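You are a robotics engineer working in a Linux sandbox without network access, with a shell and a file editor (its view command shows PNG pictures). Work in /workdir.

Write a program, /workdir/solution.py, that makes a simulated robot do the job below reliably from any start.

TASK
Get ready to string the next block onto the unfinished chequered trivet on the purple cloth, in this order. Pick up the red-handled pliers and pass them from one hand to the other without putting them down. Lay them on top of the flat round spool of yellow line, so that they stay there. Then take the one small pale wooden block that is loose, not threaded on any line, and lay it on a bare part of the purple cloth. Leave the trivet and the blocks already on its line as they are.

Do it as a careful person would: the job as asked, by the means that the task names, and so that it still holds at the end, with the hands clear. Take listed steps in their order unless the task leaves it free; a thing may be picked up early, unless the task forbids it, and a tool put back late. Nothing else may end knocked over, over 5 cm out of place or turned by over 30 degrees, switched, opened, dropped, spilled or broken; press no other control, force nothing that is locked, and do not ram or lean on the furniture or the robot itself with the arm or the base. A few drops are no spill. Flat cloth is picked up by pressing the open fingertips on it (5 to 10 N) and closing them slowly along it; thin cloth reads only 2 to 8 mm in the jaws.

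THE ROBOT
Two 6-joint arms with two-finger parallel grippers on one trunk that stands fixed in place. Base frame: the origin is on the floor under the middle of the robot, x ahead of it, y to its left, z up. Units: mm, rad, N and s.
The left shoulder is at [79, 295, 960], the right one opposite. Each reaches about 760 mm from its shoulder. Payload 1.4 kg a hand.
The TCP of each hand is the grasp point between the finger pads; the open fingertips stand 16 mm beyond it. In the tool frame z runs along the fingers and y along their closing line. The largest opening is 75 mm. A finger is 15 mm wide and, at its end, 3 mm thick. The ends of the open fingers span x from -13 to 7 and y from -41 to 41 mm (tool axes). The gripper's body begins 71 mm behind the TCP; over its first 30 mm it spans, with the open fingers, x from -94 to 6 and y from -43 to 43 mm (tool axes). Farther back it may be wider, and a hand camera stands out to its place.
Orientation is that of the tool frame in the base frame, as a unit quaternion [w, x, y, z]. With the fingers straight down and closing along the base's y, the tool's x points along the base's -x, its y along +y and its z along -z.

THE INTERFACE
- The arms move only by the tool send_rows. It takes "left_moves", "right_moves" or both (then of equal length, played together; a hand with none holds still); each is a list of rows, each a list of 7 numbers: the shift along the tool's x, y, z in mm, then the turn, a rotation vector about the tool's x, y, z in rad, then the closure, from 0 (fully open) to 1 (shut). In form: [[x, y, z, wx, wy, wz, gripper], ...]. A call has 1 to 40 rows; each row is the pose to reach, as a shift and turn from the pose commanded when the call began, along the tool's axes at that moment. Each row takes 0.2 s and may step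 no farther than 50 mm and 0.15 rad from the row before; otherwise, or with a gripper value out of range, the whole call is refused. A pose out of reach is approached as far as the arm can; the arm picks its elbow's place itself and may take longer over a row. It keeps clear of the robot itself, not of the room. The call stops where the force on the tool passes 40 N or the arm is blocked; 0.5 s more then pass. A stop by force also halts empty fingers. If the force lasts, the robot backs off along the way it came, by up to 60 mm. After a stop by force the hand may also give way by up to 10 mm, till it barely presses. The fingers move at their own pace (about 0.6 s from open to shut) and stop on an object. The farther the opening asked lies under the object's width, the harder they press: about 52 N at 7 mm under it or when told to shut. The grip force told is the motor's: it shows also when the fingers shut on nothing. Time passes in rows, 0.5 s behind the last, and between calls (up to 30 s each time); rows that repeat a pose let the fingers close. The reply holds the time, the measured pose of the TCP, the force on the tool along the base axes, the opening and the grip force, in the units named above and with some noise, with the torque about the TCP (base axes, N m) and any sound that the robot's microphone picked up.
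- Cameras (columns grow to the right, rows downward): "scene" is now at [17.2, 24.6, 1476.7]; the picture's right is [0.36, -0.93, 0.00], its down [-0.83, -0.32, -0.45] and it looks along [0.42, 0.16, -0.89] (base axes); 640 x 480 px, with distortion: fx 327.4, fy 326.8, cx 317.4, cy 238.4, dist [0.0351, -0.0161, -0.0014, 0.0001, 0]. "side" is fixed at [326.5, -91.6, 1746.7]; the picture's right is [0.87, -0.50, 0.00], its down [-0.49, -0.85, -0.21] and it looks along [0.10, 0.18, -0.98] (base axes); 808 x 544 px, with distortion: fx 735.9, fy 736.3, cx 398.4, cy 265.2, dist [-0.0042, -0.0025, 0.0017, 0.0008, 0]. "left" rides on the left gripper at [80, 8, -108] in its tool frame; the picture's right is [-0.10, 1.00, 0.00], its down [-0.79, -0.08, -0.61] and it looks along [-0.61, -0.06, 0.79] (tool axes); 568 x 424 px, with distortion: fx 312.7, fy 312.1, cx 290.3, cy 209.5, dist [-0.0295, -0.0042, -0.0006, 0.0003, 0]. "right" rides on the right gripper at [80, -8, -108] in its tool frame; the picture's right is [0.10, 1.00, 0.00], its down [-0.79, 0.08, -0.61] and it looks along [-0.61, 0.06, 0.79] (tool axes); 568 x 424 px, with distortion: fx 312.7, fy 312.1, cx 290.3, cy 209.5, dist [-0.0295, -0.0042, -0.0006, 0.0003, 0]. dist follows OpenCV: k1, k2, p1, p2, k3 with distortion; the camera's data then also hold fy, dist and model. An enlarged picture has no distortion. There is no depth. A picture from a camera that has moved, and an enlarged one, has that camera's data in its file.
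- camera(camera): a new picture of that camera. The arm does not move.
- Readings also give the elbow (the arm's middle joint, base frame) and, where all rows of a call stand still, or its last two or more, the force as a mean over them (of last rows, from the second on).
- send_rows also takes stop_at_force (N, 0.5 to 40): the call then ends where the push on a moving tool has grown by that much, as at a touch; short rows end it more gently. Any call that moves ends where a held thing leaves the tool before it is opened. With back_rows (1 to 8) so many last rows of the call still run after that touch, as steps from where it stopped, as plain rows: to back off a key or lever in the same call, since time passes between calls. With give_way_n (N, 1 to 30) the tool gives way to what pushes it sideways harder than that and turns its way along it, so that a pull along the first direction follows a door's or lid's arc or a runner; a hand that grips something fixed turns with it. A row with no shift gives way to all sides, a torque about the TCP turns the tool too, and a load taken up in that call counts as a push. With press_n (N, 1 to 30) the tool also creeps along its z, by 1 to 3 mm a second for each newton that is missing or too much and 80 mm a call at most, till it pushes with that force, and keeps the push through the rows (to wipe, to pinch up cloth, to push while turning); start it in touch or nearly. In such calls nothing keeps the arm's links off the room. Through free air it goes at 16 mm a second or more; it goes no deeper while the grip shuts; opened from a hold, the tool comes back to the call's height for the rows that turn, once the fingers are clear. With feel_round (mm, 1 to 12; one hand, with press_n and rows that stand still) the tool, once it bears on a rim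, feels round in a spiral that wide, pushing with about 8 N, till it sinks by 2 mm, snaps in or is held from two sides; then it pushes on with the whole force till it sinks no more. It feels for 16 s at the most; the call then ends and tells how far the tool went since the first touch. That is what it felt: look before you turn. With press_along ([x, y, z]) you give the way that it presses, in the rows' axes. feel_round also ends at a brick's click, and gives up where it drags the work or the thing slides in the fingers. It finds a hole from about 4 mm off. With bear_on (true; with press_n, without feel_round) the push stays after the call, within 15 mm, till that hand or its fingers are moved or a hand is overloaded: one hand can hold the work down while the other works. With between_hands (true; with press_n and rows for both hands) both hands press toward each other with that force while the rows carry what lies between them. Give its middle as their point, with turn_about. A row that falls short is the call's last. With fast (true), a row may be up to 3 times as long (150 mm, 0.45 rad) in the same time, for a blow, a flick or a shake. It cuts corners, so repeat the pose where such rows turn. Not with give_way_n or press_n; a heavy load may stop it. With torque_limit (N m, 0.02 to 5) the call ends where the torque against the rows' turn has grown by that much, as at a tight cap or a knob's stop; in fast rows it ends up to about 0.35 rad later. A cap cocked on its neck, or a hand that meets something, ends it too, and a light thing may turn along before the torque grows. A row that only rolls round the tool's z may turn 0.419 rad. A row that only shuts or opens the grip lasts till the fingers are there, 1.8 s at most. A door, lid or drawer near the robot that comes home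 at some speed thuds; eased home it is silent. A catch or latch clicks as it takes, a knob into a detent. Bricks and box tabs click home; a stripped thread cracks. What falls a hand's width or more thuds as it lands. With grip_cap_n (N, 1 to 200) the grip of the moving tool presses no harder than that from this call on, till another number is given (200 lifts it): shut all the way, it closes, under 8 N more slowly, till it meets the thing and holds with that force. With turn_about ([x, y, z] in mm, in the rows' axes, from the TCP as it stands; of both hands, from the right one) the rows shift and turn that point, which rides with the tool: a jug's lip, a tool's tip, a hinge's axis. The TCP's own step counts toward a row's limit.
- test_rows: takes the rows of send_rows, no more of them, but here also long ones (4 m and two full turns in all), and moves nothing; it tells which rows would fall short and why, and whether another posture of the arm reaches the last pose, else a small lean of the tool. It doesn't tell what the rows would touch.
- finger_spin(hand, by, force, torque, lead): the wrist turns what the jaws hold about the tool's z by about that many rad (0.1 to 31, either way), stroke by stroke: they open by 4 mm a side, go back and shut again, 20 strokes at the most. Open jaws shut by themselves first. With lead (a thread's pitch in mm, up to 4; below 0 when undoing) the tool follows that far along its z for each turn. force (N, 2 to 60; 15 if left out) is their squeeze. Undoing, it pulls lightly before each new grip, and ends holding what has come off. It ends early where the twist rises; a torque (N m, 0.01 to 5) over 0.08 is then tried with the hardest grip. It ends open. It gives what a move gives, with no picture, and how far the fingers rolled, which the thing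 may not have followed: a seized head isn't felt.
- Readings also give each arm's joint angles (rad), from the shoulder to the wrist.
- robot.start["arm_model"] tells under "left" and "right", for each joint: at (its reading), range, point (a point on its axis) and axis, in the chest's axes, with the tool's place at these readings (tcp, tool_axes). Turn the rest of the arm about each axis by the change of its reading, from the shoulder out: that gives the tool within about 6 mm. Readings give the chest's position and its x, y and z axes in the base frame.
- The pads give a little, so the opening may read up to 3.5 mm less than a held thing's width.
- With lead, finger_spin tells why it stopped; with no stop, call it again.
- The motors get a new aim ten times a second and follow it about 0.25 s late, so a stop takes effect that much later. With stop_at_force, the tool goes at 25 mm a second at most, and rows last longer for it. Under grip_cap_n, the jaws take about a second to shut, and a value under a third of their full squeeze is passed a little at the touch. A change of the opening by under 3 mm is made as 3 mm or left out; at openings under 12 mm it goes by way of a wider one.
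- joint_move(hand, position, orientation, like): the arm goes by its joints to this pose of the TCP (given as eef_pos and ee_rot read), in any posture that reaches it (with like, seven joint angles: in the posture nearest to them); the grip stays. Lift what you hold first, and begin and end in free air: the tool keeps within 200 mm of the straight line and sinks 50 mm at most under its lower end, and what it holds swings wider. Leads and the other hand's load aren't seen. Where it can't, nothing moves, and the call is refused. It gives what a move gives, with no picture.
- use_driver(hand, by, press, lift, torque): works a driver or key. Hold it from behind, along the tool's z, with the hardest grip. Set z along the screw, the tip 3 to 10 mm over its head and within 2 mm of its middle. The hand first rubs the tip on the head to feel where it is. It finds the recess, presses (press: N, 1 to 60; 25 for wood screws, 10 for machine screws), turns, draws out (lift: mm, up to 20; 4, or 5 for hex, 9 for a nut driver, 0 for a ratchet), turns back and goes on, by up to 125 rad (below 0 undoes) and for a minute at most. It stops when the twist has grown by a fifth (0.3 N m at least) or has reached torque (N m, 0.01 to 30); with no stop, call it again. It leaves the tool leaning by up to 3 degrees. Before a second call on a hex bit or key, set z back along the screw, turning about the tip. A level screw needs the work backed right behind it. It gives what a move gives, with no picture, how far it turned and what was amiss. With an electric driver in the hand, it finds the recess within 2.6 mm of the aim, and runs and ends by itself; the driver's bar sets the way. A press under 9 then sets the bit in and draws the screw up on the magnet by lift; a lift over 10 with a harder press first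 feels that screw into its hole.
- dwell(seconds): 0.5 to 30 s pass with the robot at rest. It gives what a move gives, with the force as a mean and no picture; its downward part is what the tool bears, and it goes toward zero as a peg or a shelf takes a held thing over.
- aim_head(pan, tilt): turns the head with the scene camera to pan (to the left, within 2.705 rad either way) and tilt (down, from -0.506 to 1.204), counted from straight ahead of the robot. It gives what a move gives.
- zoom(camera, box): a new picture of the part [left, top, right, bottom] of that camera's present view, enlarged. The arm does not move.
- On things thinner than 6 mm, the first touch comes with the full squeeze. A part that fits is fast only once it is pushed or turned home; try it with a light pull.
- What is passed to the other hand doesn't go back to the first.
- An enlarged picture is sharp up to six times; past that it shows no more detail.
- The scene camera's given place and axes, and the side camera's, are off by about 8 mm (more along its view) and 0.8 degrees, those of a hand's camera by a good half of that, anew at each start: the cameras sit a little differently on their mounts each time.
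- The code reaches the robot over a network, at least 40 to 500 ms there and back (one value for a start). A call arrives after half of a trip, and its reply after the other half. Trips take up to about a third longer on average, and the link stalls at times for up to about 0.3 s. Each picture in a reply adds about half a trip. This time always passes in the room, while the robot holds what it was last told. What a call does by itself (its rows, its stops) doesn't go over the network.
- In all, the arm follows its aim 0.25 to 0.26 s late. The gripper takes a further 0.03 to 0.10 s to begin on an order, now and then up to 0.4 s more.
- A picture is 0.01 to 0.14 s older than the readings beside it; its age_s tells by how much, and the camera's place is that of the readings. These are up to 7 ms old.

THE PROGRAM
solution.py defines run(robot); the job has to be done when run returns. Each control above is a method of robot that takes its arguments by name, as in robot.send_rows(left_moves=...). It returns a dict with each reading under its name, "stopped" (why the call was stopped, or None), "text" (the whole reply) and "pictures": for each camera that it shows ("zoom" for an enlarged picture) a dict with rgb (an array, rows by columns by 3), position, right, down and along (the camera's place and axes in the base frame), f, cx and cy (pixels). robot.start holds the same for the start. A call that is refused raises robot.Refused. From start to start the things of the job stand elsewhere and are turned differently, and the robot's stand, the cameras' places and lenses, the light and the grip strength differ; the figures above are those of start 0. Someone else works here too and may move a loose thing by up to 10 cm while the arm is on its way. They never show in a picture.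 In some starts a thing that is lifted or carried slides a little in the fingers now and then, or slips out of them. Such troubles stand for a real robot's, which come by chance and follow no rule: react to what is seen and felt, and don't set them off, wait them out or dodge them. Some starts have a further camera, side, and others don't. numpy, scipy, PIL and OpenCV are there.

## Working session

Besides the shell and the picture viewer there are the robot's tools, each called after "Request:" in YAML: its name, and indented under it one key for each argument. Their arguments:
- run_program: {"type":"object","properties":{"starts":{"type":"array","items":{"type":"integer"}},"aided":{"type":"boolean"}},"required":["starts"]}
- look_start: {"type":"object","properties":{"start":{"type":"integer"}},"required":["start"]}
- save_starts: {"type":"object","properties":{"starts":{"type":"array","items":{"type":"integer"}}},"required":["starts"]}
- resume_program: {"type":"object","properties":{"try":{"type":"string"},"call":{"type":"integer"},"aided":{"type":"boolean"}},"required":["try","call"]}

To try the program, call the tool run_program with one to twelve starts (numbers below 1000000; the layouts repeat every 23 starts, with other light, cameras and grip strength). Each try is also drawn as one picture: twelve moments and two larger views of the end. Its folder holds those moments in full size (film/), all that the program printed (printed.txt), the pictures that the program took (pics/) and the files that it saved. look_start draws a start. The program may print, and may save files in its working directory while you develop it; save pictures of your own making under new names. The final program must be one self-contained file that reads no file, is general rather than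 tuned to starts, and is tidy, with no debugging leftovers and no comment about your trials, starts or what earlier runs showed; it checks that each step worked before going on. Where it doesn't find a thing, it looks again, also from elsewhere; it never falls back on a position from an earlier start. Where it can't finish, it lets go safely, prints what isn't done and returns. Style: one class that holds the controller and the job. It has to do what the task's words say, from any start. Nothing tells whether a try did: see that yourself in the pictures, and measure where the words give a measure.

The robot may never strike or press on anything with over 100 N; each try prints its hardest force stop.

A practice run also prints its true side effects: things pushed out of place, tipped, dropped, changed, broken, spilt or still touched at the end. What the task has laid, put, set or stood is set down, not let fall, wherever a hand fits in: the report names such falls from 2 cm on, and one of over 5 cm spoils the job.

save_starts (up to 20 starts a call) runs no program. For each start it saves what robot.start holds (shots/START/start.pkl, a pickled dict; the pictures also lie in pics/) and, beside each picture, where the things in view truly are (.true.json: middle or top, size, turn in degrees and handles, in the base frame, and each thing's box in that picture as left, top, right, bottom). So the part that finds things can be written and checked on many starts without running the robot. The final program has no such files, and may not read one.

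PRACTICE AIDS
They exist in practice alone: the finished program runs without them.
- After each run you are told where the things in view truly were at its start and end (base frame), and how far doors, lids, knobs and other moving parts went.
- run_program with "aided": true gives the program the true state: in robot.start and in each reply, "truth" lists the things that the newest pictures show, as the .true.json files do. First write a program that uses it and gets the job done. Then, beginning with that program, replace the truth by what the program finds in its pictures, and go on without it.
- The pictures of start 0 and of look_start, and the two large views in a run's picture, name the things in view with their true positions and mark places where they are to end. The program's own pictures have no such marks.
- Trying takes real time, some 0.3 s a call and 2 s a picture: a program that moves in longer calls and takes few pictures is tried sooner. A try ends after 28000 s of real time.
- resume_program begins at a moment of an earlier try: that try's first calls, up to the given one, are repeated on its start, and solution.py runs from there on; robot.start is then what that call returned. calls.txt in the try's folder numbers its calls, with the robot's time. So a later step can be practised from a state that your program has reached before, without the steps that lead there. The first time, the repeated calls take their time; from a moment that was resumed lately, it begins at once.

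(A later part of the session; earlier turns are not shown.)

Request:
run_program:
  starts: [177,178,179,180,181,182,183,184,185,186,187,188]

```text
start 177: the program ran to its end; ended at 304 s after 99 calls; force stops 0; side effects: none; picture: runs/035_start177/film.png
truly, at the start (base frame, mm): pliers middle [310.0, 410.0, 768.0], turned 150.0 degrees; line spool middle [502.0, -62.0, 771.0], turned 21.0 degrees; pale wooden block middle [617.0, 16.0, 764.0], turned -38.0 degrees; microfibre cloth middle [491.0, 216.0, 761.0], its own corners [[456.0, 336.0, 762.0], [381.0, 153.0, 762.0], [527.0, 93.0, 762.0], [601.0, 282.0, 762.0]], 100% lying open; block pair middle [427.0, 191.0, 767.0], turned to -0.1 degrees (shut 0.0, open 16.0); block pair middle [434.0, 216.0, 767.0], turned to -0.1 degrees (shut 0.0, open 16.0); outer strung block middle [446.0, 160.0, 766.0], turned -3.0 degrees; block pair middle [442.0, 241.0, 767.0], turned to -1.5 degrees (shut 0.0, open 16.0); inner strung block middle [452.0, 186.0, 766.0], turned -17.0 degrees; block pair middle [459.0, 208.0, 766.0], turned to -0.1 degrees (shut 0.0, open 16.0); working line middle [424.0, 116.0, 762.0]; block pair middle [449.0, 265.0, 767.0], turned to 0.0 degrees (shut 0.0, open 16.0); spool line middle [442.0, -70.0, 764.0]; block pair middle [466.0, 233.0, 766.0], turned to -0.8 degrees (shut 0.0, open 16.0); block pair middle [476.0, 176.0, 766.0], turned to -0.1 degrees (shut 0.0, open 16.0); block pair middle [484.0, 201.0, 766.0], turned to -0.1 degrees (shut 0.0, open 16.0)
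truly, at the end (base frame, mm): pliers middle [496.0, -53.0, 790.0], turned 10.0 degrees; line spool middle [505.0, -61.0, 771.0], turned 20.0 degrees; pale wooden block middle [502.0, 127.0, 767.0], turned -31.0 degrees; microfibre cloth middle [492.0, 215.0, 761.0], its own corners [[456.0, 336.0, 762.0], [384.0, 151.0, 762.0], [529.0, 94.0, 762.0], [601.0, 282.0, 762.0]], 100% lying open; spool line middle [444.0, -68.0, 764.0]
truly, parts that move: block pair turns from 0 (shut) to 16 (open) degrees: -0.1 at the start, -0.1 to -0 on the way, -0 at the end; block pair turns from 0 (shut) to 16 (open) degrees: -0.1 at the start, -0.1 to -0 on the way, -0 at the end; block pair turns from 0 (shut) to 16 (open) degrees: -1.5 at the start, -1.5 to -1.5 on the way, -1.5 at the end; block pair turns from 0 (shut) to 16 (open) degrees: -0.1 at the start, -0.1 to -0 on the way, -0 at the end; block pair turns from 0 (shut) to 16 (open) degrees: 0 at the start, 0 to 0.1 on the way, 0.1 at the end; block pair turns from 0 (shut) to 16 (open) degrees: -0.8 at the start, -0.8 to -0.8 on the way, -0.8 at the end; block pair turns from 0 (shut) to 16 (open) degrees: -0.1 at the start, -0.1 to -0 on the way, -0 at the end; block pair turns from 0 (shut) to 16 (open) degrees: -0.1 at the start, -0.1 to -0 on the way, -0 at the end

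start 178: the program ran to its end; ended at 369 s after 132 calls; force stops 0; side effects: none; picture: runs/035_start178/film.png
truly, at the start (base frame, mm): pliers middle [358.0, 454.0, 768.0], turned 103.0 degrees; line spool middle [540.0, -102.0, 771.0], turned 49.0 degrees; pale wooden block middle [703.0, 55.0, 764.0], turned 67.0 degrees; microfibre cloth middle [562.0, 216.0, 761.0], its own corners [[527.0, 336.0, 762.0], [452.0, 153.0, 762.0], [598.0, 93.0, 762.0], [672.0, 282.0, 762.0]], 100% lying open; spool line middle [490.0, -136.0, 763.0]; block pair middle [497.0, 191.0, 767.0], turned to -0.1 degrees (shut 0.0, open 16.0); block pair middle [505.0, 216.0, 767.0], turned to -0.1 degrees (shut 0.0, open 16.0); block pair middle [512.0, 241.0, 767.0], turned to -1.5 degrees (shut 0.0, open 16.0); block pair middle [520.0, 265.0, 767.0], turned to 0.0 degrees (shut 0.0, open 16.0); inner strung block middle [523.0, 186.0, 766.0], turned -17.0 degrees; block pair middle [530.0, 208.0, 766.0], turned to -0.1 degrees (shut 0.0, open 16.0); outer strung block middle [517.0, 160.0, 766.0], turned -3.0 degrees; block pair middle [527.0, 290.0, 767.0], turned to 0.1 degrees (shut 0.0, open 16.0); block pair middle [537.0, 233.0, 766.0], turned to -0.8 degrees (shut 0.0, open 16.0); working line middle [495.0, 116.0, 762.0]; block pair middle [545.0, 258.0, 766.0], turned to 0.0 degrees (shut 0.0, open 16.0)
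truly, at the end (base frame, mm): pliers middle [533.0, -93.0, 790.0], turned 20.0 degrees; line spool middle [543.0, -101.0, 771.0], turned 48.0 degrees; pale wooden block middle [582.0, 123.0, 767.0], turned 70.0 degrees; microfibre cloth middle [562.0, 216.0, 761.0], its own corners [[527.0, 336.0, 762.0], [452.0, 153.0, 762.0], [598.0, 93.0, 762.0], [672.0, 282.0, 762.0]], 100% lying open; spool line middle [492.0, -135.0, 763.0]
truly, parts that move: block pair turns from 0 (shut) to 16 (open) degrees: -0.1 at the start, -0.1 to -0 on the way, -0 at the end; block pair turns from 0 (shut) to 16 (open) degrees: -0.1 at the start, -0.1 to -0 on the way, -0 at the end; block pair turns from 0 (shut) to 16 (open) degrees: -1.5 at the start, -1.5 to -1.5 on the way, -1.5 at the end; block pair turns from 0 (shut) to 16 (open) degrees: 0 at the start, 0 to 0.1 on the way, 0.1 at the end; block pair turns from 0 (shut) to 16 (open) degrees: -0.1 at the start, -0.1 to -0 on the way, -0 at the end; block pair turns from 0 (shut) to 16 (open) degrees: 0.1 at the start, 0.1 to 0.1 on the way, 0.1 at the end; block pair turns from 0 (shut) to 16 (open) degrees: -0.8 at the start, -0.8 to -0.8 on the way, -0.8 at the end; block pair turns from 0 (shut) to 16 (open) degrees: 0 at the start, 0 to 0.1 on the way, 0.1 at the end

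start 179: the program ran to its end; ended at 312 s after 115 calls; force stops 0; side effects: none; picture: runs/035_start179/film.png
truly, at the start (base frame, mm): pliers middle [227.0, 465.0, 768.0], turned 40.0 degrees; line spool middle [536.0, -27.0, 771.0], turned -126.0 degrees; pale wooden block middle [715.0, 108.0, 764.0], turned 119.0 degrees; microfibre cloth middle [527.0, 251.0, 761.0], its own corners [[492.0, 372.0, 762.0], [416.0, 188.0, 762.0], [562.0, 129.0, 762.0], [636.0, 317.0, 762.0]], 100% lying open; block pair middle [462.0, 227.0, 767.0], turned to -0.1 degrees (shut 0.0, open 16.0); block pair middle [469.0, 251.0, 767.0], turned to -0.1 degrees (shut 0.0, open 16.0); block pair middle [477.0, 276.0, 767.0], turned to -1.5 degrees (shut 0.0, open 16.0); outer strung block middle [481.0, 196.0, 766.0], turned -3.0 degrees; working line middle [459.0, 152.0, 762.0]; inner strung block middle [487.0, 221.0, 766.0], turned -17.0 degrees; block pair middle [494.0, 244.0, 766.0], turned to -0.1 degrees (shut 0.0, open 16.0); block pair middle [484.0, 301.0, 767.0], turned to 0.0 degrees (shut 0.0, open 16.0); block pair middle [502.0, 268.0, 766.0], turned to -0.8 degrees (shut 0.0, open 16.0); block pair middle [511.0, 212.0, 766.0], turned to -0.1 degrees (shut 0.0, open 16.0); block pair middle [492.0, 325.0, 767.0], turned to 0.1 degrees (shut 0.0, open 16.0); block pair middle [509.0, 293.0, 766.0], turned to 0.0 degrees (shut 0.0, open 16.0)
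truly, at the end (base frame, mm): pliers middle [527.0, -21.0, 790.0], turned 40.0 degrees; line spool middle [540.0, -25.0, 771.0], turned -127.0 degrees; pale wooden block middle [538.0, 163.0, 766.0], turned 152.0 degrees; microfibre cloth middle [527.0, 251.0, 761.0], its own corners [[492.0, 371.0, 762.0], [420.0, 187.0, 762.0], [564.0, 129.0, 762.0], [636.0, 317.0, 762.0]], 100% lying open
truly, parts that move: block pair turns from 0 (shut) to 16 (open) degrees: -0.1 at the start, -0.1 to -0 on the way, -0 at the end; block pair turns from 0 (shut) to 16 (open) degrees: -0.1 at the start, -0.1 to -0 on the way, -0 at the end; block pair turns from 0 (shut) to 16 (open) degrees: -1.5 at the start, -1.5 to -1.5 on the way, -1.5 at the end; block pair turns from 0 (shut) to 16 (open) degrees: -0.1 at the start, -0.1 to -0 on the way, -0 at the end; block pair turns from 0 (shut) to 16 (open) degrees: 0 at the start, 0 to 0.1 on the way, 0.1 at the end; block pair turns from 0 (shut) to 16 (open) degrees: -0.8 at the start, -0.8 to -0.8 on the way, -0.8 at the end; block pair turns from 0 (shut) to 16 (open) degrees: -0.1 at the start, -0.1 to -0 on the way, -0 at the end; block pair turns from 0 (shut) to 16 (open) degrees: 0.1 at the start, 0.1 to 0.1 on the way, 0.1 at the end

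start 180: the program ran to its end; ended at 650 s after 159 calls; force stops 0; side effects: none; picture: runs/035_start180/film.png
truly, at the start (base frame, mm): pliers middle [285.0, 385.0, 768.0], turned -177.0 degrees; line spool middle [509.0, -78.0, 771.0], turned 167.0 degrees; pale wooden block middle [602.0, 44.0, 764.0], turned -143.0 degrees; microfibre cloth middle [491.0, 216.0, 761.0], its own corners [[456.0, 336.0, 762.0], [381.0, 153.0, 762.0], [527.0, 93.0, 762.0], [601.0, 282.0, 762.0]], 100% lying open; block pair middle [427.0, 191.0, 767.0], turned to -0.1 degrees (shut 0.0, open 16.0); block pair middle [434.0, 216.0, 767.0], turned to -0.1 degrees (shut 0.0, open 16.0); block pair middle [442.0, 241.0, 767.0], turned to -1.5 degrees (shut 0.0, open 16.0); block pair middle [449.0, 265.0, 767.0], turned to 0.0 degrees (shut 0.0, open 16.0); inner strung block middle [452.0, 186.0, 766.0], turned -17.0 degrees; block pair middle [459.0, 208.0, 766.0], turned to -0.1 degrees (shut 0.0, open 16.0); outer strung block middle [446.0, 160.0, 766.0], turned -3.0 degrees; block pair middle [466.0, 233.0, 766.0], turned to -0.8 degrees (shut 0.0, open 16.0); block pair middle [457.0, 290.0, 767.0], turned to 0.1 degrees (shut 0.0, open 16.0); working line middle [424.0, 116.0, 762.0]; block pair middle [474.0, 258.0, 766.0], turned to 0.0 degrees (shut 0.0, open 16.0); block pair middle [476.0, 176.0, 766.0], turned to -0.1 degrees (shut 0.0, open 16.0)
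truly, at the end (base frame, mm): pliers middle [456.0, 455.0, 768.0], turned -127.0 degrees; line spool middle [509.0, -78.0, 771.0], turned 167.0 degrees; pale wooden block middle [602.0, 44.0, 764.0], turned -143.0 degrees; microfibre cloth middle [491.0, 216.0, 761.0], its own corners [[456.0, 336.0, 762.0], [381.0, 153.0, 762.0], [527.0, 93.0, 762.0], [601.0, 282.0, 762.0]], 100% lying open; spool line middle [563.0, -105.0, 764.0]; rubber stamp middle [682.0, -307.0, 797.0], turned -135.0 degrees; block pair middle [457.0, 290.0, 767.0], turned to 0.1 degrees (shut 0.0, open 16.0); block pair middle [449.0, 265.0, 767.0], turned to 0.0 degrees (shut 0.0, open 16.0)
truly, parts that move: block pair turns from 0 (shut) to 16 (open) degrees: -0.1 at the start, -0.1 to -0.1 on the way, -0.1 at the end; block pair turns from 0 (shut) to 16 (open) degrees: -0.1 at the start, -0.1 to -0.1 on the way, -0.1 at the end; block pair turns from 0 (shut) to 16 (open) degrees: -1.5 at the start, -1.5 to -1.5 on the way, -1.5 at the end; block pair turns from 0 (shut) to 16 (open) degrees: 0 at the start, 0 to 0 on the way, 0 at the end; block pair turns from 0 (shut) to 16 (open) degrees: -0.1 at the start, -0.1 to -0.1 on the way, -0.1 at the end; block pair turns from 0 (shut) to 16 (open) degrees: -0.8 at the start, -0.8 to -0.8 on the way, -0.8 at the end; block pair turns from 0 (shut) to 16 (open) degrees: 0.1 at the start, 0.1 to 0.1 on the way, 0.1 at the end; block pair turns from 0 (shut) to 16 (open) degrees: 0 at the start, 0 to 0 on the way, 0 at the end
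Not done: pass the pliers from one hand to the other
Not done: lay the pliers on the spool
Not done: lay the loose block on the cloth

start 181: the program ran to its end; ended at 305 s after 116 calls; force stops 0; side effects: none; picture: runs/035_start181/film.png
truly, at the start (base frame, mm): pliers middle [333.0, 372.0, 768.0], turned 155.0 degrees; line spool middle [552.0, -94.0, 771.0], turned 142.0 degrees; pale wooden block middle [714.0, 142.0, 764.0], turned -103.0 degrees; microfibre cloth middle [562.0, 216.0, 761.0], its own corners [[527.0, 336.0, 762.0], [452.0, 153.0, 762.0], [598.0, 93.0, 762.0], [672.0, 282.0, 762.0]], 100% lying open; block pair middle [497.0, 191.0, 767.0], turned to -0.1 degrees (shut 0.0, open 16.0); block pair middle [505.0, 216.0, 767.0], turned to -0.1 degrees (shut 0.0, open 16.0); block pair middle [512.0, 241.0, 767.0], turned to -1.5 degrees (shut 0.0, open 16.0); block pair middle [520.0, 265.0, 767.0], turned to 0.0 degrees (shut 0.0, open 16.0); inner strung block middle [523.0, 186.0, 766.0], turned -17.0 degrees; outer strung block middle [516.0, 160.0, 766.0], turned -3.0 degrees; working line middle [495.0, 116.0, 762.0]; block pair middle [530.0, 208.0, 766.0], turned to -0.1 degrees (shut 0.0, open 16.0); block pair middle [527.0, 290.0, 767.0], turned to 0.1 degrees (shut 0.0, open 16.0); block pair middle [537.0, 233.0, 766.0], turned to -0.8 degrees (shut 0.0, open 16.0); block pair middle [544.0, 258.0, 766.0], turned to 0.0 degrees (shut 0.0, open 16.0); block pair middle [547.0, 176.0, 766.0], turned to -0.1 degrees (shut 0.0, open 16.0)
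truly, at the end (base frame, mm): pliers middle [562.0, -89.0, 790.0], turned -79.0 degrees; line spool middle [552.0, -94.0, 771.0], turned 142.0 degrees; pale wooden block middle [576.0, 125.0, 767.0], turned -87.0 degrees; microfibre cloth middle [562.0, 216.0, 761.0], its own corners [[527.0, 336.0, 762.0], [453.0, 152.0, 762.0], [599.0, 94.0, 762.0], [672.0, 282.0, 762.0]], 100% lying open; spool line middle [590.0, -142.0, 764.0]
truly, parts that move: block pair turns from 0 (shut) to 16 (open) degrees: -0.1 at the start, -0.1 to -0 on the way, -0 at the end; block pair turns from 0 (shut) to 16 (open) degrees: -0.1 at the start, -0.1 to -0.1 on the way, -0.1 at the end; block pair turns from 0 (shut) to 16 (open) degrees: -1.5 at the start, -1.5 to -1.5 on the way, -1.5 at the end; block pair turns from 0 (shut) to 16 (open) degrees: 0 at the start, 0 to 0 on the way, 0 at the end; block pair turns from 0 (shut) to 16 (open) degrees: -0.1 at the start, -0.1 to -0 on the way, -0 at the end; block pair turns from 0 (shut) to 16 (open) degrees: 0.1 at the start, 0.1 to 0.1 on the way, 0.1 at the end; block pair turns from 0 (shut) to 16 (open) degrees: -0.8 at the start, -0.8 to -0.8 on the way, -0.8 at the end; block pair turns from 0 (shut) to 16 (open) degrees: 0 at the start, 0 to 0 on the way, 0 at the end

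start 182: the program ran to its end; ended at 330 s after 104 calls; force stops 0; side effects: none; picture: runs/035_start182/film.png
truly, at the start (base frame, mm): pliers middle [324.0, 428.0, 768.0], turned 139.0 degrees; line spool middle [487.0, 13.0, 771.0], turned 139.0 degrees; pale wooden block middle [674.0, 79.0, 764.0], turned -177.0 degrees; microfibre cloth middle [491.0, 286.0, 761.0], its own corners [[456.0, 407.0, 762.0], [381.0, 224.0, 762.0], [527.0, 164.0, 762.0], [601.0, 352.0, 762.0]], 100% lying open; block pair middle [427.0, 262.0, 767.0], turned to -0.1 degrees (shut 0.0, open 16.0); block pair middle [434.0, 287.0, 767.0], turned to -0.1 degrees (shut 0.0, open 16.0); working line middle [424.0, 187.0, 762.0]; outer strung block middle [446.0, 231.0, 766.0], turned -3.0 degrees; inner strung block middle [452.0, 257.0, 766.0], turned -17.0 degrees; block pair middle [442.0, 311.0, 767.0], turned to -1.5 degrees (shut 0.0, open 16.0); block pair middle [459.0, 279.0, 766.0], turned to -0.1 degrees (shut 0.0, open 16.0); block pair middle [476.0, 247.0, 766.0], turned to -0.1 degrees (shut 0.0, open 16.0); block pair middle [449.0, 336.0, 767.0], turned to 0.0 degrees (shut 0.0, open 16.0); block pair middle [466.0, 304.0, 766.0], turned to -0.8 degrees (shut 0.0, open 16.0); block pair middle [484.0, 272.0, 766.0], turned to -0.1 degrees (shut 0.0, open 16.0); block pair middle [474.0, 329.0, 766.0], turned to 0.0 degrees (shut 0.0, open 16.0)
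truly, at the end (base frame, mm): pliers middle [477.0, 21.0, 790.0], turned 19.0 degrees; line spool middle [490.0, 15.0, 771.0], turned 139.0 degrees; pale wooden block middle [514.0, 195.0, 767.0], turned 178.0 degrees; microfibre cloth middle [492.0, 286.0, 761.0], its own corners [[456.0, 407.0, 762.0], [385.0, 222.0, 762.0], [529.0, 164.0, 762.0], [601.0, 352.0, 762.0]], 100% lying open; block pair middle [456.0, 361.0, 767.0], turned to 0.0 degrees (shut 0.0, open 16.0); block pair middle [449.0, 336.0, 767.0], turned to 0.1 degrees (shut 0.0, open 16.0); block pair middle [442.0, 311.0, 767.0], turned to -1.5 degrees (shut 0.0, open 16.0); block pair middle [434.0, 286.0, 767.0], turned to -0.0 degrees (shut 0.0, open 16.0); block pair middle [481.0, 353.0, 766.0], turned to 0.0 degrees (shut 0.0, open 16.0); block pair middle [427.0, 262.0, 767.0], turned to -0.0 degrees (shut 0.0, open 16.0); block pair middle [474.0, 328.0, 766.0], turned to 0.0 degrees (shut 0.0, open 16.0); block pair middle [466.0, 304.0, 766.0], turned to -0.8 degrees (shut 0.0, open 16.0); block pair middle [459.0, 279.0, 766.0], turned to -0.0 degrees (shut 0.0, open 16.0); block pair middle [506.0, 346.0, 766.0], turned to 0.0 degrees (shut 0.0, open 16.0); inner strung block middle [452.0, 257.0, 766.0], turned -17.0 degrees
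truly, parts that move: block pair turns from 0 (shut) to 16 (open) degrees: -0.1 at the start, -0.1 to -0 on the way, -0 at the end; block pair turns from 0 (shut) to 16 (open) degrees: -0.1 at the start, -0.1 to -0 on the way, -0 at the end; block pair turns from 0 (shut) to 16 (open) degrees: -1.5 at the start, -1.5 to -1.5 on the way, -1.5 at the end; block pair turns from 0 (shut) to 16 (open) degrees: -0.1 at the start, -0.1 to -0 on the way, -0 at the end; block pair turns from 0 (shut) to 16 (open) degrees: -0.1 at the start, -0.1 to -0 on the way, -0 at the end; block pair turns from 0 (shut) to 16 (open) degrees: 0 at the start, 0 to 0.1 on the way, 0.1 at the end; block pair turns from 0 (shut) to 16 (open) degrees: -0.8 at the start, -0.8 to -0.8 on the way, -0.8 at the end; block pair turns from 0 (shut) to 16 (open) degrees: -0.1 at the start, -0.1 to -0 on the way, -0 at the end

start 183: the program ran to its end; ended at 303 s after 106 calls; force stops 0; side effects: none; picture: runs/035_start183/film.png
truly, at the start (base frame, mm): pliers middle [206.0, 435.0, 768.0], turned -22.0 degrees; line spool middle [583.0, -22.0, 771.0], turned -38.0 degrees; pale wooden block middle [535.0, 62.0, 764.0], turned 169.0 degrees; microfibre cloth middle [527.0, 251.0, 761.0], its own corners [[492.0, 372.0, 762.0], [416.0, 188.0, 762.0], [562.0, 129.0, 762.0], [636.0, 317.0, 762.0]], 100% lying open; threading needle middle [483.0, 69.0, 761.0], turned -35.0 degrees; working line middle [459.0, 152.0, 762.0]; spool line middle [545.0, 25.0, 764.0]; block pair middle [492.0, 325.0, 767.0], turned to 0.1 degrees (shut 0.0, open 16.0); outer strung block middle [481.0, 196.0, 766.0], turned -3.0 degrees; block pair middle [484.0, 301.0, 767.0],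 turned to 0.0 degrees (shut 0.0, open 16.0); block pair middle [517.0, 318.0, 766.0], turned to 0.1 degrees (shut 0.0, open 16.0); block pair middle [462.0, 227.0, 767.0], turned to -0.1 degrees (shut 0.0, open 16.0); block pair middle [477.0, 276.0, 767.0], turned to -1.5 degrees (shut 0.0, open 16.0); inner strung block middle [487.0, 221.0, 766.0], turned -17.0 degrees; block pair middle [509.0, 293.0, 766.0], turned to 0.0 degrees (shut 0.0, open 16.0); block pair middle [511.0, 212.0, 766.0], turned to -0.1 degrees (shut 0.0, open 16.0)
truly, at the end (base frame, mm): pliers middle [575.0, -18.0, 790.0], turned 52.0 degrees; line spool middle [585.0, -19.0, 771.0], turned -38.0 degrees; pale wooden block middle [537.0, 162.0, 767.0], turned 170.0 degrees; microfibre cloth middle [527.0, 251.0, 761.0], its own corners [[492.0, 372.0, 762.0], [417.0, 188.0, 762.0], [563.0, 129.0, 762.0], [636.0, 317.0, 762.0]], 100% lying open
truly, parts that move: block pair turns from 0 (shut) to 16 (open) degrees: 0.1 at the start, 0.1 to 0.1 on the way, 0.1 at the end; block pair turns from 0 (shut) to 16 (open) degrees: 0 at the start, 0 to 0 on the way, 0 at the end; block pair turns from 0 (shut) to 16 (open) degrees: 0.1 at the start, 0.1 to 0.1 on the way, 0.1 at the end; block pair turns from 0 (shut) to 16 (open) degrees: -0.1 at the start, -0.1 to -0 on the way, -0 at the end; block pair turns from 0 (shut) to 16 (open) degrees: -1.5 at the start, -1.5 to -1.5 on the way, -1.5 at the end; block pair turns from 0 (shut) to 16 (open) degrees: 0 at the start, 0 to 0 on the way, 0 at the end; block pair turns from 0 (shut) to 16 (open) degrees: -0.1 at the start, -0.1 to -0 on the way, -0 at the end; block pair turns from 0 (shut) to 16 (open) degrees: -0.1 at the start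, -0.1 to -0.1 on the way, -0.1 at the end

start 184: the program ran to its end; ended at 287 s after 99 calls; force stops 0; side effects: none; picture: runs/035_start184/film.png
truly, at the start (base frame, mm): pliers middle [269.0, 356.0, 768.0], turned -23.0 degrees; line spool middle [496.0, -91.0, 771.0], turned -9.0 degrees; pale wooden block middle [641.0, 28.0, 764.0], turned -134.0 degrees; microfibre cloth middle [491.0, 216.0, 761.0], its own corners [[456.0, 336.0, 762.0], [381.0, 153.0, 762.0], [527.0, 93.0, 762.0], [601.0, 282.0, 762.0]], 100% lying open; block pair middle [427.0, 191.0, 767.0], turned to -0.1 degrees (shut 0.0, open 16.0); block pair middle [434.0, 216.0, 767.0], turned to -0.1 degrees (shut 0.0, open 16.0); outer strung block middle [446.0, 160.0, 766.0], turned -3.0 degrees; working line middle [424.0, 116.0, 762.0]; inner strung block middle [452.0, 186.0, 766.0], turned -17.0 degrees; block pair middle [442.0, 241.0, 767.0], turned to -1.5 degrees (shut 0.0, open 16.0); block pair middle [459.0, 208.0, 766.0], turned to -0.1 degrees (shut 0.0, open 16.0); block pair middle [476.0, 176.0, 766.0], turned to -0.1 degrees (shut 0.0, open 16.0); spool line middle [440.0, -67.0, 764.0]; block pair middle [466.0, 233.0, 766.0], turned to -0.8 degrees (shut 0.0, open 16.0); block pair middle [484.0, 201.0, 766.0], turned to -0.1 degrees (shut 0.0, open 16.0); block pair middle [449.0, 265.0, 767.0], turned to 0.0 degrees (shut 0.0, open 16.0)
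truly, at the end (base frame, mm): pliers middle [494.0, -77.0, 790.0], turned 8.0 degrees; line spool middle [496.0, -91.0, 771.0], turned -10.0 degrees; pale wooden block middle [502.0, 123.0, 767.0], turned 175.0 degrees; microfibre cloth middle [491.0, 216.0, 761.0], its own corners [[457.0, 336.0, 762.0], [382.0, 152.0, 762.0], [526.0, 93.0, 762.0], [601.0, 281.0, 762.0]], 100% lying open; spool line middle [441.0, -67.0, 764.0]; block pair middle [457.0, 290.0, 767.0], turned to 0.1 degrees (shut 0.0, open 16.0); rubber stamp middle [682.0, -308.0, 797.0], turned -135.0 degrees; block pair middle [449.0, 265.0, 767.0], turned to 0.1 degrees (shut 0.0, open 16.0)
truly, parts that move: block pair turns from 0 (shut) to 16 (open) degrees: -0.1 at the start, -0.1 to -0.1 on the way, -0.1 at the end; block pair turns from 0 (shut) to 16 (open) degrees: -0.1 at the start, -0.1 to -0 on the way, -0 at the end; block pair turns from 0 (shut) to 16 (open) degrees: -1.5 at the start, -1.5 to -1.5 on the way, -1.5 at the end; block pair turns from 0 (shut) to 16 (open) degrees: -0.1 at the start, -0.1 to -0 on the way, -0 at the end; block pair turns from 0 (shut) to 16 (open) degrees: -0.1 at the start, -0.1 to -0.1 on the way, -0.1 at the end; block pair turns from 0 (shut) to 16 (open) degrees: -0.8 at the start, -0.8 to -0.8 on the way, -0.8 at the end; block pair turns from 0 (shut) to 16 (open) degrees: -0.1 at the start, -0.1 to -0 on the way, -0.1 at the end; block pair turns from 0 (shut) to 16 (open) degrees: 0 at the start, 0 to 0.1 on the way, 0.1 at the end

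start 185: the program ran to its end; ended at 258 s after 102 calls; force stops 0; side effects: none; picture: runs/035_start185/film.png
truly, at the start (base frame, mm): pliers middle [231.0, 412.0, 768.0], turned 50.0 degrees; line spool middle [483.0, -91.0, 771.0], turned -12.0 degrees; pale wooden block middle [610.0, 89.0, 764.0], turned 79.0 degrees; microfibre cloth middle [491.0, 216.0, 761.0], its own corners [[456.0, 336.0, 762.0], [381.0, 153.0, 762.0], [527.0, 93.0, 762.0], [601.0, 282.0, 762.0]], 100% lying open; block pair middle [427.0, 191.0, 767.0], turned to -0.1 degrees (shut 0.0, open 16.0); block pair middle [434.0, 216.0, 767.0], turned to -0.1 degrees (shut 0.0, open 16.0); block pair middle [442.0, 241.0, 767.0], turned to -1.5 degrees (shut 0.0, open 16.0); inner strung block middle [452.0, 186.0, 766.0], turned -17.0 degrees; outer strung block middle [446.0, 160.0, 766.0], turned -3.0 degrees; block pair middle [459.0, 208.0, 766.0], turned to -0.1 degrees (shut 0.0, open 16.0); block pair middle [449.0, 265.0, 767.0], turned to 0.0 degrees (shut 0.0, open 16.0); block pair middle [466.0, 233.0, 766.0], turned to -0.8 degrees (shut 0.0, open 16.0); working line middle [424.0, 116.0, 762.0]; block pair middle [457.0, 290.0, 767.0], turned to 0.1 degrees (shut 0.0, open 16.0); block pair middle [476.0, 176.0, 766.0], turned to -0.1 degrees (shut 0.0, open 16.0); block pair middle [474.0, 258.0, 766.0], turned to 0.0 degrees (shut 0.0, open 16.0)
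truly, at the end (base frame, mm): pliers middle [486.0, -100.0, 790.0], turned 129.0 degrees; line spool middle [483.0, -91.0, 771.0], turned -12.0 degrees; pale wooden block middle [508.0, 124.0, 767.0], turned 68.0 degrees; microfibre cloth middle [492.0, 215.0, 761.0], its own corners [[456.0, 336.0, 762.0], [386.0, 151.0, 762.0], [530.0, 94.0, 762.0], [601.0, 282.0, 762.0]], 100% lying open; spool line middle [429.0, -64.0, 764.0]; rubber stamp middle [682.0, -307.0, 797.0], turned -135.0 degrees; block pair middle [456.0, 290.0, 767.0], turned to 0.0 degrees (shut 0.0, open 16.0)
truly, parts that move: block pair turns from 0 (shut) to 16 (open) degrees: -0.1 at the start, -0.1 to -0.1 on the way, -0.1 at the end; block pair turns from 0 (shut) to 16 (open) degrees: -0.1 at the start, -0.1 to -0.1 on the way, -0.1 at the end; block pair turns from 0 (shut) to 16 (open) degrees: -1.5 at the start, -1.5 to -1.5 on the way, -1.5 at the end; block pair turns from 0 (shut) to 16 (open) degrees: -0.1 at the start, -0.1 to -0 on the way, -0 at the end; block pair turns from 0 (shut) to 16 (open) degrees: 0 at the start, 0 to 0 on the way, 0 at the end; block pair turns from 0 (shut) to 16 (open) degrees: -0.8 at the start, -0.8 to -0.8 on the way, -0.8 at the end; block pair turns from 0 (shut) to 16 (open) degrees: 0.1 at the start, 0.1 to 0.1 on the way, 0.1 at the end; block pair turns from 0 (shut) to 16 (open) degrees: -0.1 at the start, -0.1 to -0 on the way, -0 at the end

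start 186: the program ran to its end; ended at 412 s after 164 calls; force stops 0; side effects: none; picture: runs/035_start186/film.png
truly, at the start (base frame, mm): pliers middle [277.0, 325.0, 768.0], turned 122.0 degrees; line spool middle [589.0, -66.0, 771.0], turned -101.0 degrees; pale wooden block middle [643.0, 120.0, 764.0], turned -136.0 degrees; microfibre cloth middle [562.0, 216.0, 761.0], its own corners [[527.0, 336.0, 762.0], [452.0, 153.0, 762.0], [598.0, 93.0, 762.0], [672.0, 282.0, 762.0]], 100% lying open; threading needle middle [518.0, 34.0, 761.0], turned -35.0 degrees; working line middle [495.0, 116.0, 762.0]; block pair middle [497.0, 191.0, 767.0], turned to -0.0 degrees (shut 0.0, open 16.0); block pair middle [505.0, 216.0, 767.0], turned to -0.1 degrees (shut 0.0, open 16.0); spool line middle [615.0, -11.0, 764.0]; outer strung block middle [516.0, 160.0, 766.0], turned -3.0 degrees; block pair middle [512.0, 241.0, 767.0], turned to -1.5 degrees (shut 0.0, open 16.0); inner strung block middle [523.0, 186.0, 766.0], turned -17.0 degrees; block pair middle [530.0, 208.0, 766.0], turned to -0.1 degrees (shut 0.0, open 16.0); block pair middle [520.0, 265.0, 767.0], turned to 0.0 degrees (shut 0.0, open 16.0); block pair middle [537.0, 233.0, 766.0], turned to -0.8 degrees (shut 0.0, open 16.0); block pair middle [547.0, 176.0, 766.0], turned to -0.1 degrees (shut 0.0, open 16.0)
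truly, at the end (base frame, mm): pliers middle [585.0, -57.0, 790.0], turned 20.0 degrees; line spool middle [591.0, -65.0, 771.0], turned -102.0 degrees; pale wooden block middle [585.0, 123.0, 767.0], turned 169.0 degrees; microfibre cloth middle [563.0, 215.0, 761.0], its own corners [[527.0, 336.0, 762.0], [457.0, 150.0, 762.0], [601.0, 93.0, 762.0], [672.0, 282.0, 762.0]], 100% lying open
truly, parts that move: block pair turns from 0 (shut) to 16 (open) degrees: -0 at the start, -0 to -0 on the way, -0 at the end; block pair turns from 0 (shut) to 16 (open) degrees: -0.1 at the start, -0.1 to -0.1 on the way, -0.1 at the end; block pair turns from 0 (shut) to 16 (open) degrees: -1.5 at the start, -1.5 to -1.5 on the way, -1.5 at the end; block pair turns from 0 (shut) to 16 (open) degrees: -0.1 at the start, -0.1 to -0.1 on the way, -0.1 at the end; block pair turns from 0 (shut) to 16 (open) degrees: 0 at the start, 0 to 0 on the way, 0 at the end; block pair turns from 0 (shut) to 16 (open) degrees: -0.8 at the start, -0.8 to -0.8 on the way, -0.8 at the end; block pair turns from 0 (shut) to 16 (open) degrees: -0.1 at the start, -0.1 to -0.1 on the way, -0.1 at the end; block pair turns from 0 (shut) to 16 (open) degrees: -0 at the start, -0.1 to -0 on the way, -0.1 at the end

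start 187: the program ran to its end; ended at 390 s after 141 calls; force stops 0; side effects: none; picture: runs/035_start187/film.png
truly, at the start (base frame, mm): pliers middle [270.0, 418.0, 768.0], turned 121.0 degrees; line spool middle [583.0, -72.0, 771.0], turned 70.0 degrees; pale wooden block middle [700.0, 93.0, 764.0], turned -146.0 degrees; microfibre cloth middle [562.0, 216.0, 761.0], its own corners [[527.0, 336.0, 762.0], [452.0, 153.0, 762.0], [598.0, 93.0, 762.0], [672.0, 282.0, 762.0]], 100% lying open; block pair middle [505.0, 216.0, 767.0], turned to -0.1 degrees (shut 0.0, open 16.0); block pair middle [512.0, 241.0, 767.0], turned to -1.5 degrees (shut 0.0, open 16.0); block pair middle [497.0, 191.0, 767.0], turned to -0.1 degrees (shut 0.0, open 16.0); block pair middle [520.0, 265.0, 767.0], turned to 0.0 degrees (shut 0.0, open 16.0); block pair middle [527.0, 290.0, 767.0], turned to 0.1 degrees (shut 0.0, open 16.0); block pair middle [530.0, 208.0, 766.0], turned to -0.1 degrees (shut 0.0, open 16.0); block pair middle [537.0, 233.0, 766.0], turned to -0.8 degrees (shut 0.0, open 16.0); inner strung block middle [523.0, 186.0, 766.0], turned -17.0 degrees; block pair middle [544.0, 258.0, 766.0], turned to 0.0 degrees (shut 0.0, open 16.0); outer strung block middle [516.0, 160.0, 766.0], turned -3.0 degrees; block pair middle [552.0, 283.0, 766.0], turned to 0.1 degrees (shut 0.0, open 16.0); block pair middle [554.0, 201.0, 766.0], turned to -0.1 degrees (shut 0.0, open 16.0)
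truly, at the end (base frame, mm): pliers middle [579.0, -67.0, 790.0], turned 32.0 degrees; line spool middle [587.0, -71.0, 771.0], turned 70.0 degrees; pale wooden block middle [583.0, 124.0, 767.0], turned -161.0 degrees; microfibre cloth middle [563.0, 216.0, 761.0], its own corners [[527.0, 336.0, 762.0], [454.0, 152.0, 762.0], [599.0, 94.0, 762.0], [672.0, 282.0, 762.0]], 100% lying open; spool line middle [552.0, -121.0, 764.0]
truly, parts that move: block pair turns from 0 (shut) to 16 (open) degrees: -0.1 at the start, -0.1 to -0 on the way, -0 at the end; block pair turns from 0 (shut) to 16 (open) degrees: -1.5 at the start, -1.5 to -1.5 on the way, -1.5 at the end; block pair turns from 0 (shut) to 16 (open) degrees: -0.1 at the start, -0.1 to -0 on the way, -0 at the end; block pair turns from 0 (shut) to 16 (open) degrees: 0 at the start, 0 to 0.1 on the way, 0.1 at the end; block pair turns from 0 (shut) to 16 (open) degrees: 0.1 at the start, 0.1 to 0.1 on the way, 0.1 at the end; block pair turns from 0 (shut) to 16 (open) degrees: -0.1 at the start, -0.1 to -0 on the way, -0 at the end; block pair turns from 0 (shut) to 16 (open) degrees: -0.8 at the start, -0.8 to -0.8 on the way, -0.8 at the end; block pair turns from 0 (shut) to 16 (open) degrees: 0 at the start, 0 to 0.1 on the way, 0.1 at the end

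start 188: the program ran to its end; ended at 302 s after 114 calls; force stops 0; side effects: none; picture: runs/035_start188/film.png
truly, at the start (base frame, mm): pliers middle [292.0, 302.0, 768.0], turned -151.0 degrees; line spool middle [507.0, -61.0, 771.0], turned -3.0 degrees; pale wooden block middle [683.0, 146.0, 764.0], turned 11.0 degrees; microfibre cloth middle [491.0, 216.0, 761.0], its own corners [[456.0, 336.0, 762.0], [381.0, 153.0, 762.0], [527.0, 93.0, 762.0], [601.0, 282.0, 762.0]], 100% lying open; block pair middle [442.0, 241.0, 767.0], turned to -1.5 degrees (shut 0.0, open 16.0); block pair middle [434.0, 216.0, 767.0], turned to -0.1 degrees (shut 0.0, open 16.0); block pair middle [449.0, 265.0, 767.0], turned to 0.0 degrees (shut 0.0, open 16.0); block pair middle [427.0, 191.0, 767.0], turned to -0.1 degrees (shut 0.0, open 16.0); block pair middle [466.0, 233.0, 766.0], turned to -0.8 degrees (shut 0.0, open 16.0); block pair middle [457.0, 290.0, 767.0], turned to 0.1 degrees (shut 0.0, open 16.0); block pair middle [459.0, 208.0, 766.0], turned to -0.1 degrees (shut 0.0, open 16.0); block pair middle [474.0, 258.0, 766.0], turned to 0.0 degrees (shut 0.0, open 16.0); inner strung block middle [452.0, 186.0, 766.0], turned -17.0 degrees; block pair middle [481.0, 282.0, 766.0], turned to 0.1 degrees (shut 0.0, open 16.0); unfinished trivet middle [491.0, 226.0, 766.0], turned -107.0 degrees; block pair middle [484.0, 201.0, 766.0], turned to -0.1 degrees (shut 0.0, open 16.0)
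truly, at the end (base frame, mm): pliers middle [498.0, -55.0, 790.0], turned 20.0 degrees; line spool middle [507.0, -61.0, 771.0], turned -3.0 degrees; pale wooden block middle [506.0, 124.0, 767.0], turned -2.0 degrees; microfibre cloth middle [492.0, 215.0, 761.0], its own corners [[456.0, 336.0, 762.0], [385.0, 151.0, 762.0], [530.0, 94.0, 762.0], [601.0, 282.0, 762.0]], 100% lying open; spool line middle [449.0, -44.0, 764.0]; rubber stamp middle [682.0, -308.0, 797.0], turned -135.0 degrees
truly, parts that move: block pair turns from 0 (shut) to 16 (open) degrees: -1.5 at the start, -1.5 to -1.5 on the way, -1.5 at the end; block pair turns from 0 (shut) to 16 (open) degrees: -0.1 at the start, -0.1 to -0 on the way, -0 at the end; block pair turns from 0 (shut) to 16 (open) degrees: 0 at the start, 0 to 0.1 on the way, 0.1 at the end; block pair turns from 0 (shut) to 16 (open) degrees: -0.1 at the start, -0.1 to -0.1 on the way, -0.1 at the end; block pair turns from 0 (shut) to 16 (open) degrees: -0.8 at the start, -0.8 to -0.8 on the way, -0.8 at the end; block pair turns from 0 (shut) to 16 (open) degrees: 0.1 at the start, 0.1 to 0.1 on the way, 0.1 at the end; block pair turns from 0 (shut) to 16 (open) degrees: -0.1 at the start, -0.1 to -0 on the way, -0 at the end; block pair turns from 0 (shut) to 16 (open) degrees: 0 at the start, 0 to 0 on the way, 0 at the end
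```

```bash
cd /workdir && cmp solution.py dev/job_v032.py && echo same; d=runs/035_start180; ls $d/pics/*.png | sed -E 's/.*\/([0-9]+)_([a-z]).*/\1\2/' | tr '\n' ' '; echo; cat $d/printed.txt; awk '{printf "%s:%s:%s ", $1,$2,substr($4,1,4)}' $d/calls.txt; echo; for d in runs/035_*; do echo -n "$d "; ls $d/pics/*.png | sed -E 's/.*_([a-z]+)\.png/\1/' | cut -c1 | tr -d '\n'; echo; done
```

```text
same
000l 000r 000s 000s 001l 002r 008s 009z 010z 011z 012z 015l 018l 020l 023l 032s 033z 034z 035z 036z 041l 044l 047l 050l 054l 060l 064r 068r 075l 079r 082r 089l 093r 096r 103l 107r 110r 116l 120r 123r 129l 133r 136r 142l 146r 149r 155l 158r 162r 169l 171l 173l 176l 178l 180l 182l 185l 187l 189l 191l 193l 197l 
Not done: pass the pliers from one hand to the other
Not done: lay the pliers on the spool
Not done: lay the loose block on the cloth
1:0.3:came 2:1.3:came 3:9.8:send 4:15.8:send 5:17.3:aim_ 6:17.6:came 7:18.2:zoom 8:18.7:zoom 9:19.3:zoom 10:19.8:zoom 11:39.3:send 12:39.6:came 13:45.6:send 14:46.0:came 15:49.9:send 16:50.3:came 17:54.6:send 18:55.0:came 19:58.1:send 20:60.6:send 21:65.8:send 22:72.8:send 23:74.3:aim_ 24:74.7:came 25:75.2:zoom 26:75.9:zoom 27:76.5:zoom 28:77.1:zoom 29:88.3:send 30:95.5:send 31:95.9:came 32:101.3:send 33:101.7:came 34:108.1:send 35:108.5:came 36:114.6:send 37:115.0:came 38:119.1:send 39:124.4:send 40:124.8:came 41:129.2:send 42:141.2:send 43:148.7:send 44:149.1:came 45:159.0:send 46:164.3:send 47:164.7:came 48:169.8:send 49:174.1:send 50:174.5:came 51:181.6:send 52:187.0:send 53:188.1:send 54:196.3:send 55:196.7:came 56:206.0:send 57:211.5:send 58:211.9:came 59:216.1:send 60:220.4:send 61:220.8:came 62:227.9:send 63:233.4:send 64:234.5:send 65:244.3:send 66:244.7:came 67:254.9:send 68:260.4:send 69:260.9:came 70:265.7:send 71:270.0:send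 72:270.4:came 73:277.1:send 74:282.2:send 75:283.3:send 76:292.4:send 77:292.7:came 78:303.1:send 79:308.6:send 80:309.0:came 81:314.0:send 82:318.3:send 83:318.6:came 84:325.4:send 85:330.8:send 86:331.8:send 87:339.9:send 88:340.2:came 89:350.8:send 90:355.8:send 91:356.1:came 92:361.1:send 93:365.4:send 94:365.8:came 95:372.6:send 96:377.7:send 97:378.9:send 98:388.2:send 99:388.7:came 100:399.3:send 101:404.6:send 102:405.0:came 103:410.5:send 104:414.8:send 105:415.2:came 106:422.3:send 107:427.6:send 108:428.7:send 109:439.4:send 110:439.8:came 111:449.5:send 112:454.9:send 113:455.4:came 114:459.8:send 115:464.1:send 116:464.5:came 117:471.4:send 118:476.7:send 119:477.8:send 120:484.9:send 121:485.2:came 122:494.5:send 123:499.6:send 124:500.0:came 125:505.5:send 126:509.8:send 127:510.2:came 128:516.6:send 129:521.5:send 130:530.2:send 131:537.2:send 132:544.1:send 133:544.5:came 134:554.9:send 135:555.2:came 136:561.5:send 137:561.9:came 138:569.0:send 139:569.4:came 140:576.3:send 141:576.8:came 142:587.3:send 143:587.6:came 144:594.8:send 145:595.2:came 146:603.1:send 147:603.4:came 148:610.1:send 149:610.5:came 150:617.8:send 151:618.2:came 152:626.7:send 153:627.2:came 154:632.9:send 155:633.3:came 156:640.7:send 157:642.8:send 158:643.1:came 159:649.8:send 
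runs/035_start177 lrsslrszzzzllllllrrrrrrrrrrszzzzllllllllllszzzz
runs/035_start178 lrsslrszzzzllllszzzzllllllrrrrrrrrrrszzzzlllllllllllllllszzzz
runs/035_start179 lrsslrszzzzllllllrrrrrrrrrrszzzzlllllllllllllllszzzz
runs/035_start180 lrsslrszzzzllllszzzzllllllrrlrrlrrlrrlrrlrrlrrlrrlllllllllllll
runs/035_start181 lrsslrszzzzllllllrrrrrrrrrrrszzzzlllllllllllllllszzzz
runs/035_start182 lrsslrszzzzlllllllllrrrrrrrrrrszzzzllllllllllszzzz
runs/035_start183 lrsslrszzzzlllllllllrrrrrrrrrrszzzzllllllllllszzzz
runs/035_start184 lrsslrszzzzllllllrrrrrrrrrrszzzzllllllllllszzzz
runs/035_start185 lrsslrszzzzllllllrrrrrrrrrrszzzzllllllllllszzzz
runs/035_start186 lrsslrszzzzllllllrrrrrrrrrrszzzzlllllllllllllllllllllllllllllllllszzzz
runs/035_start187 lrsslrszzzzlszzzzllllllrrrrrrrrrrszzzzlllllllllllllllllllszzzz
runs/035_start188 lrsslrszzzzllllllrrrrrrrrrrszzzzlllllllllllllllszzzz
```

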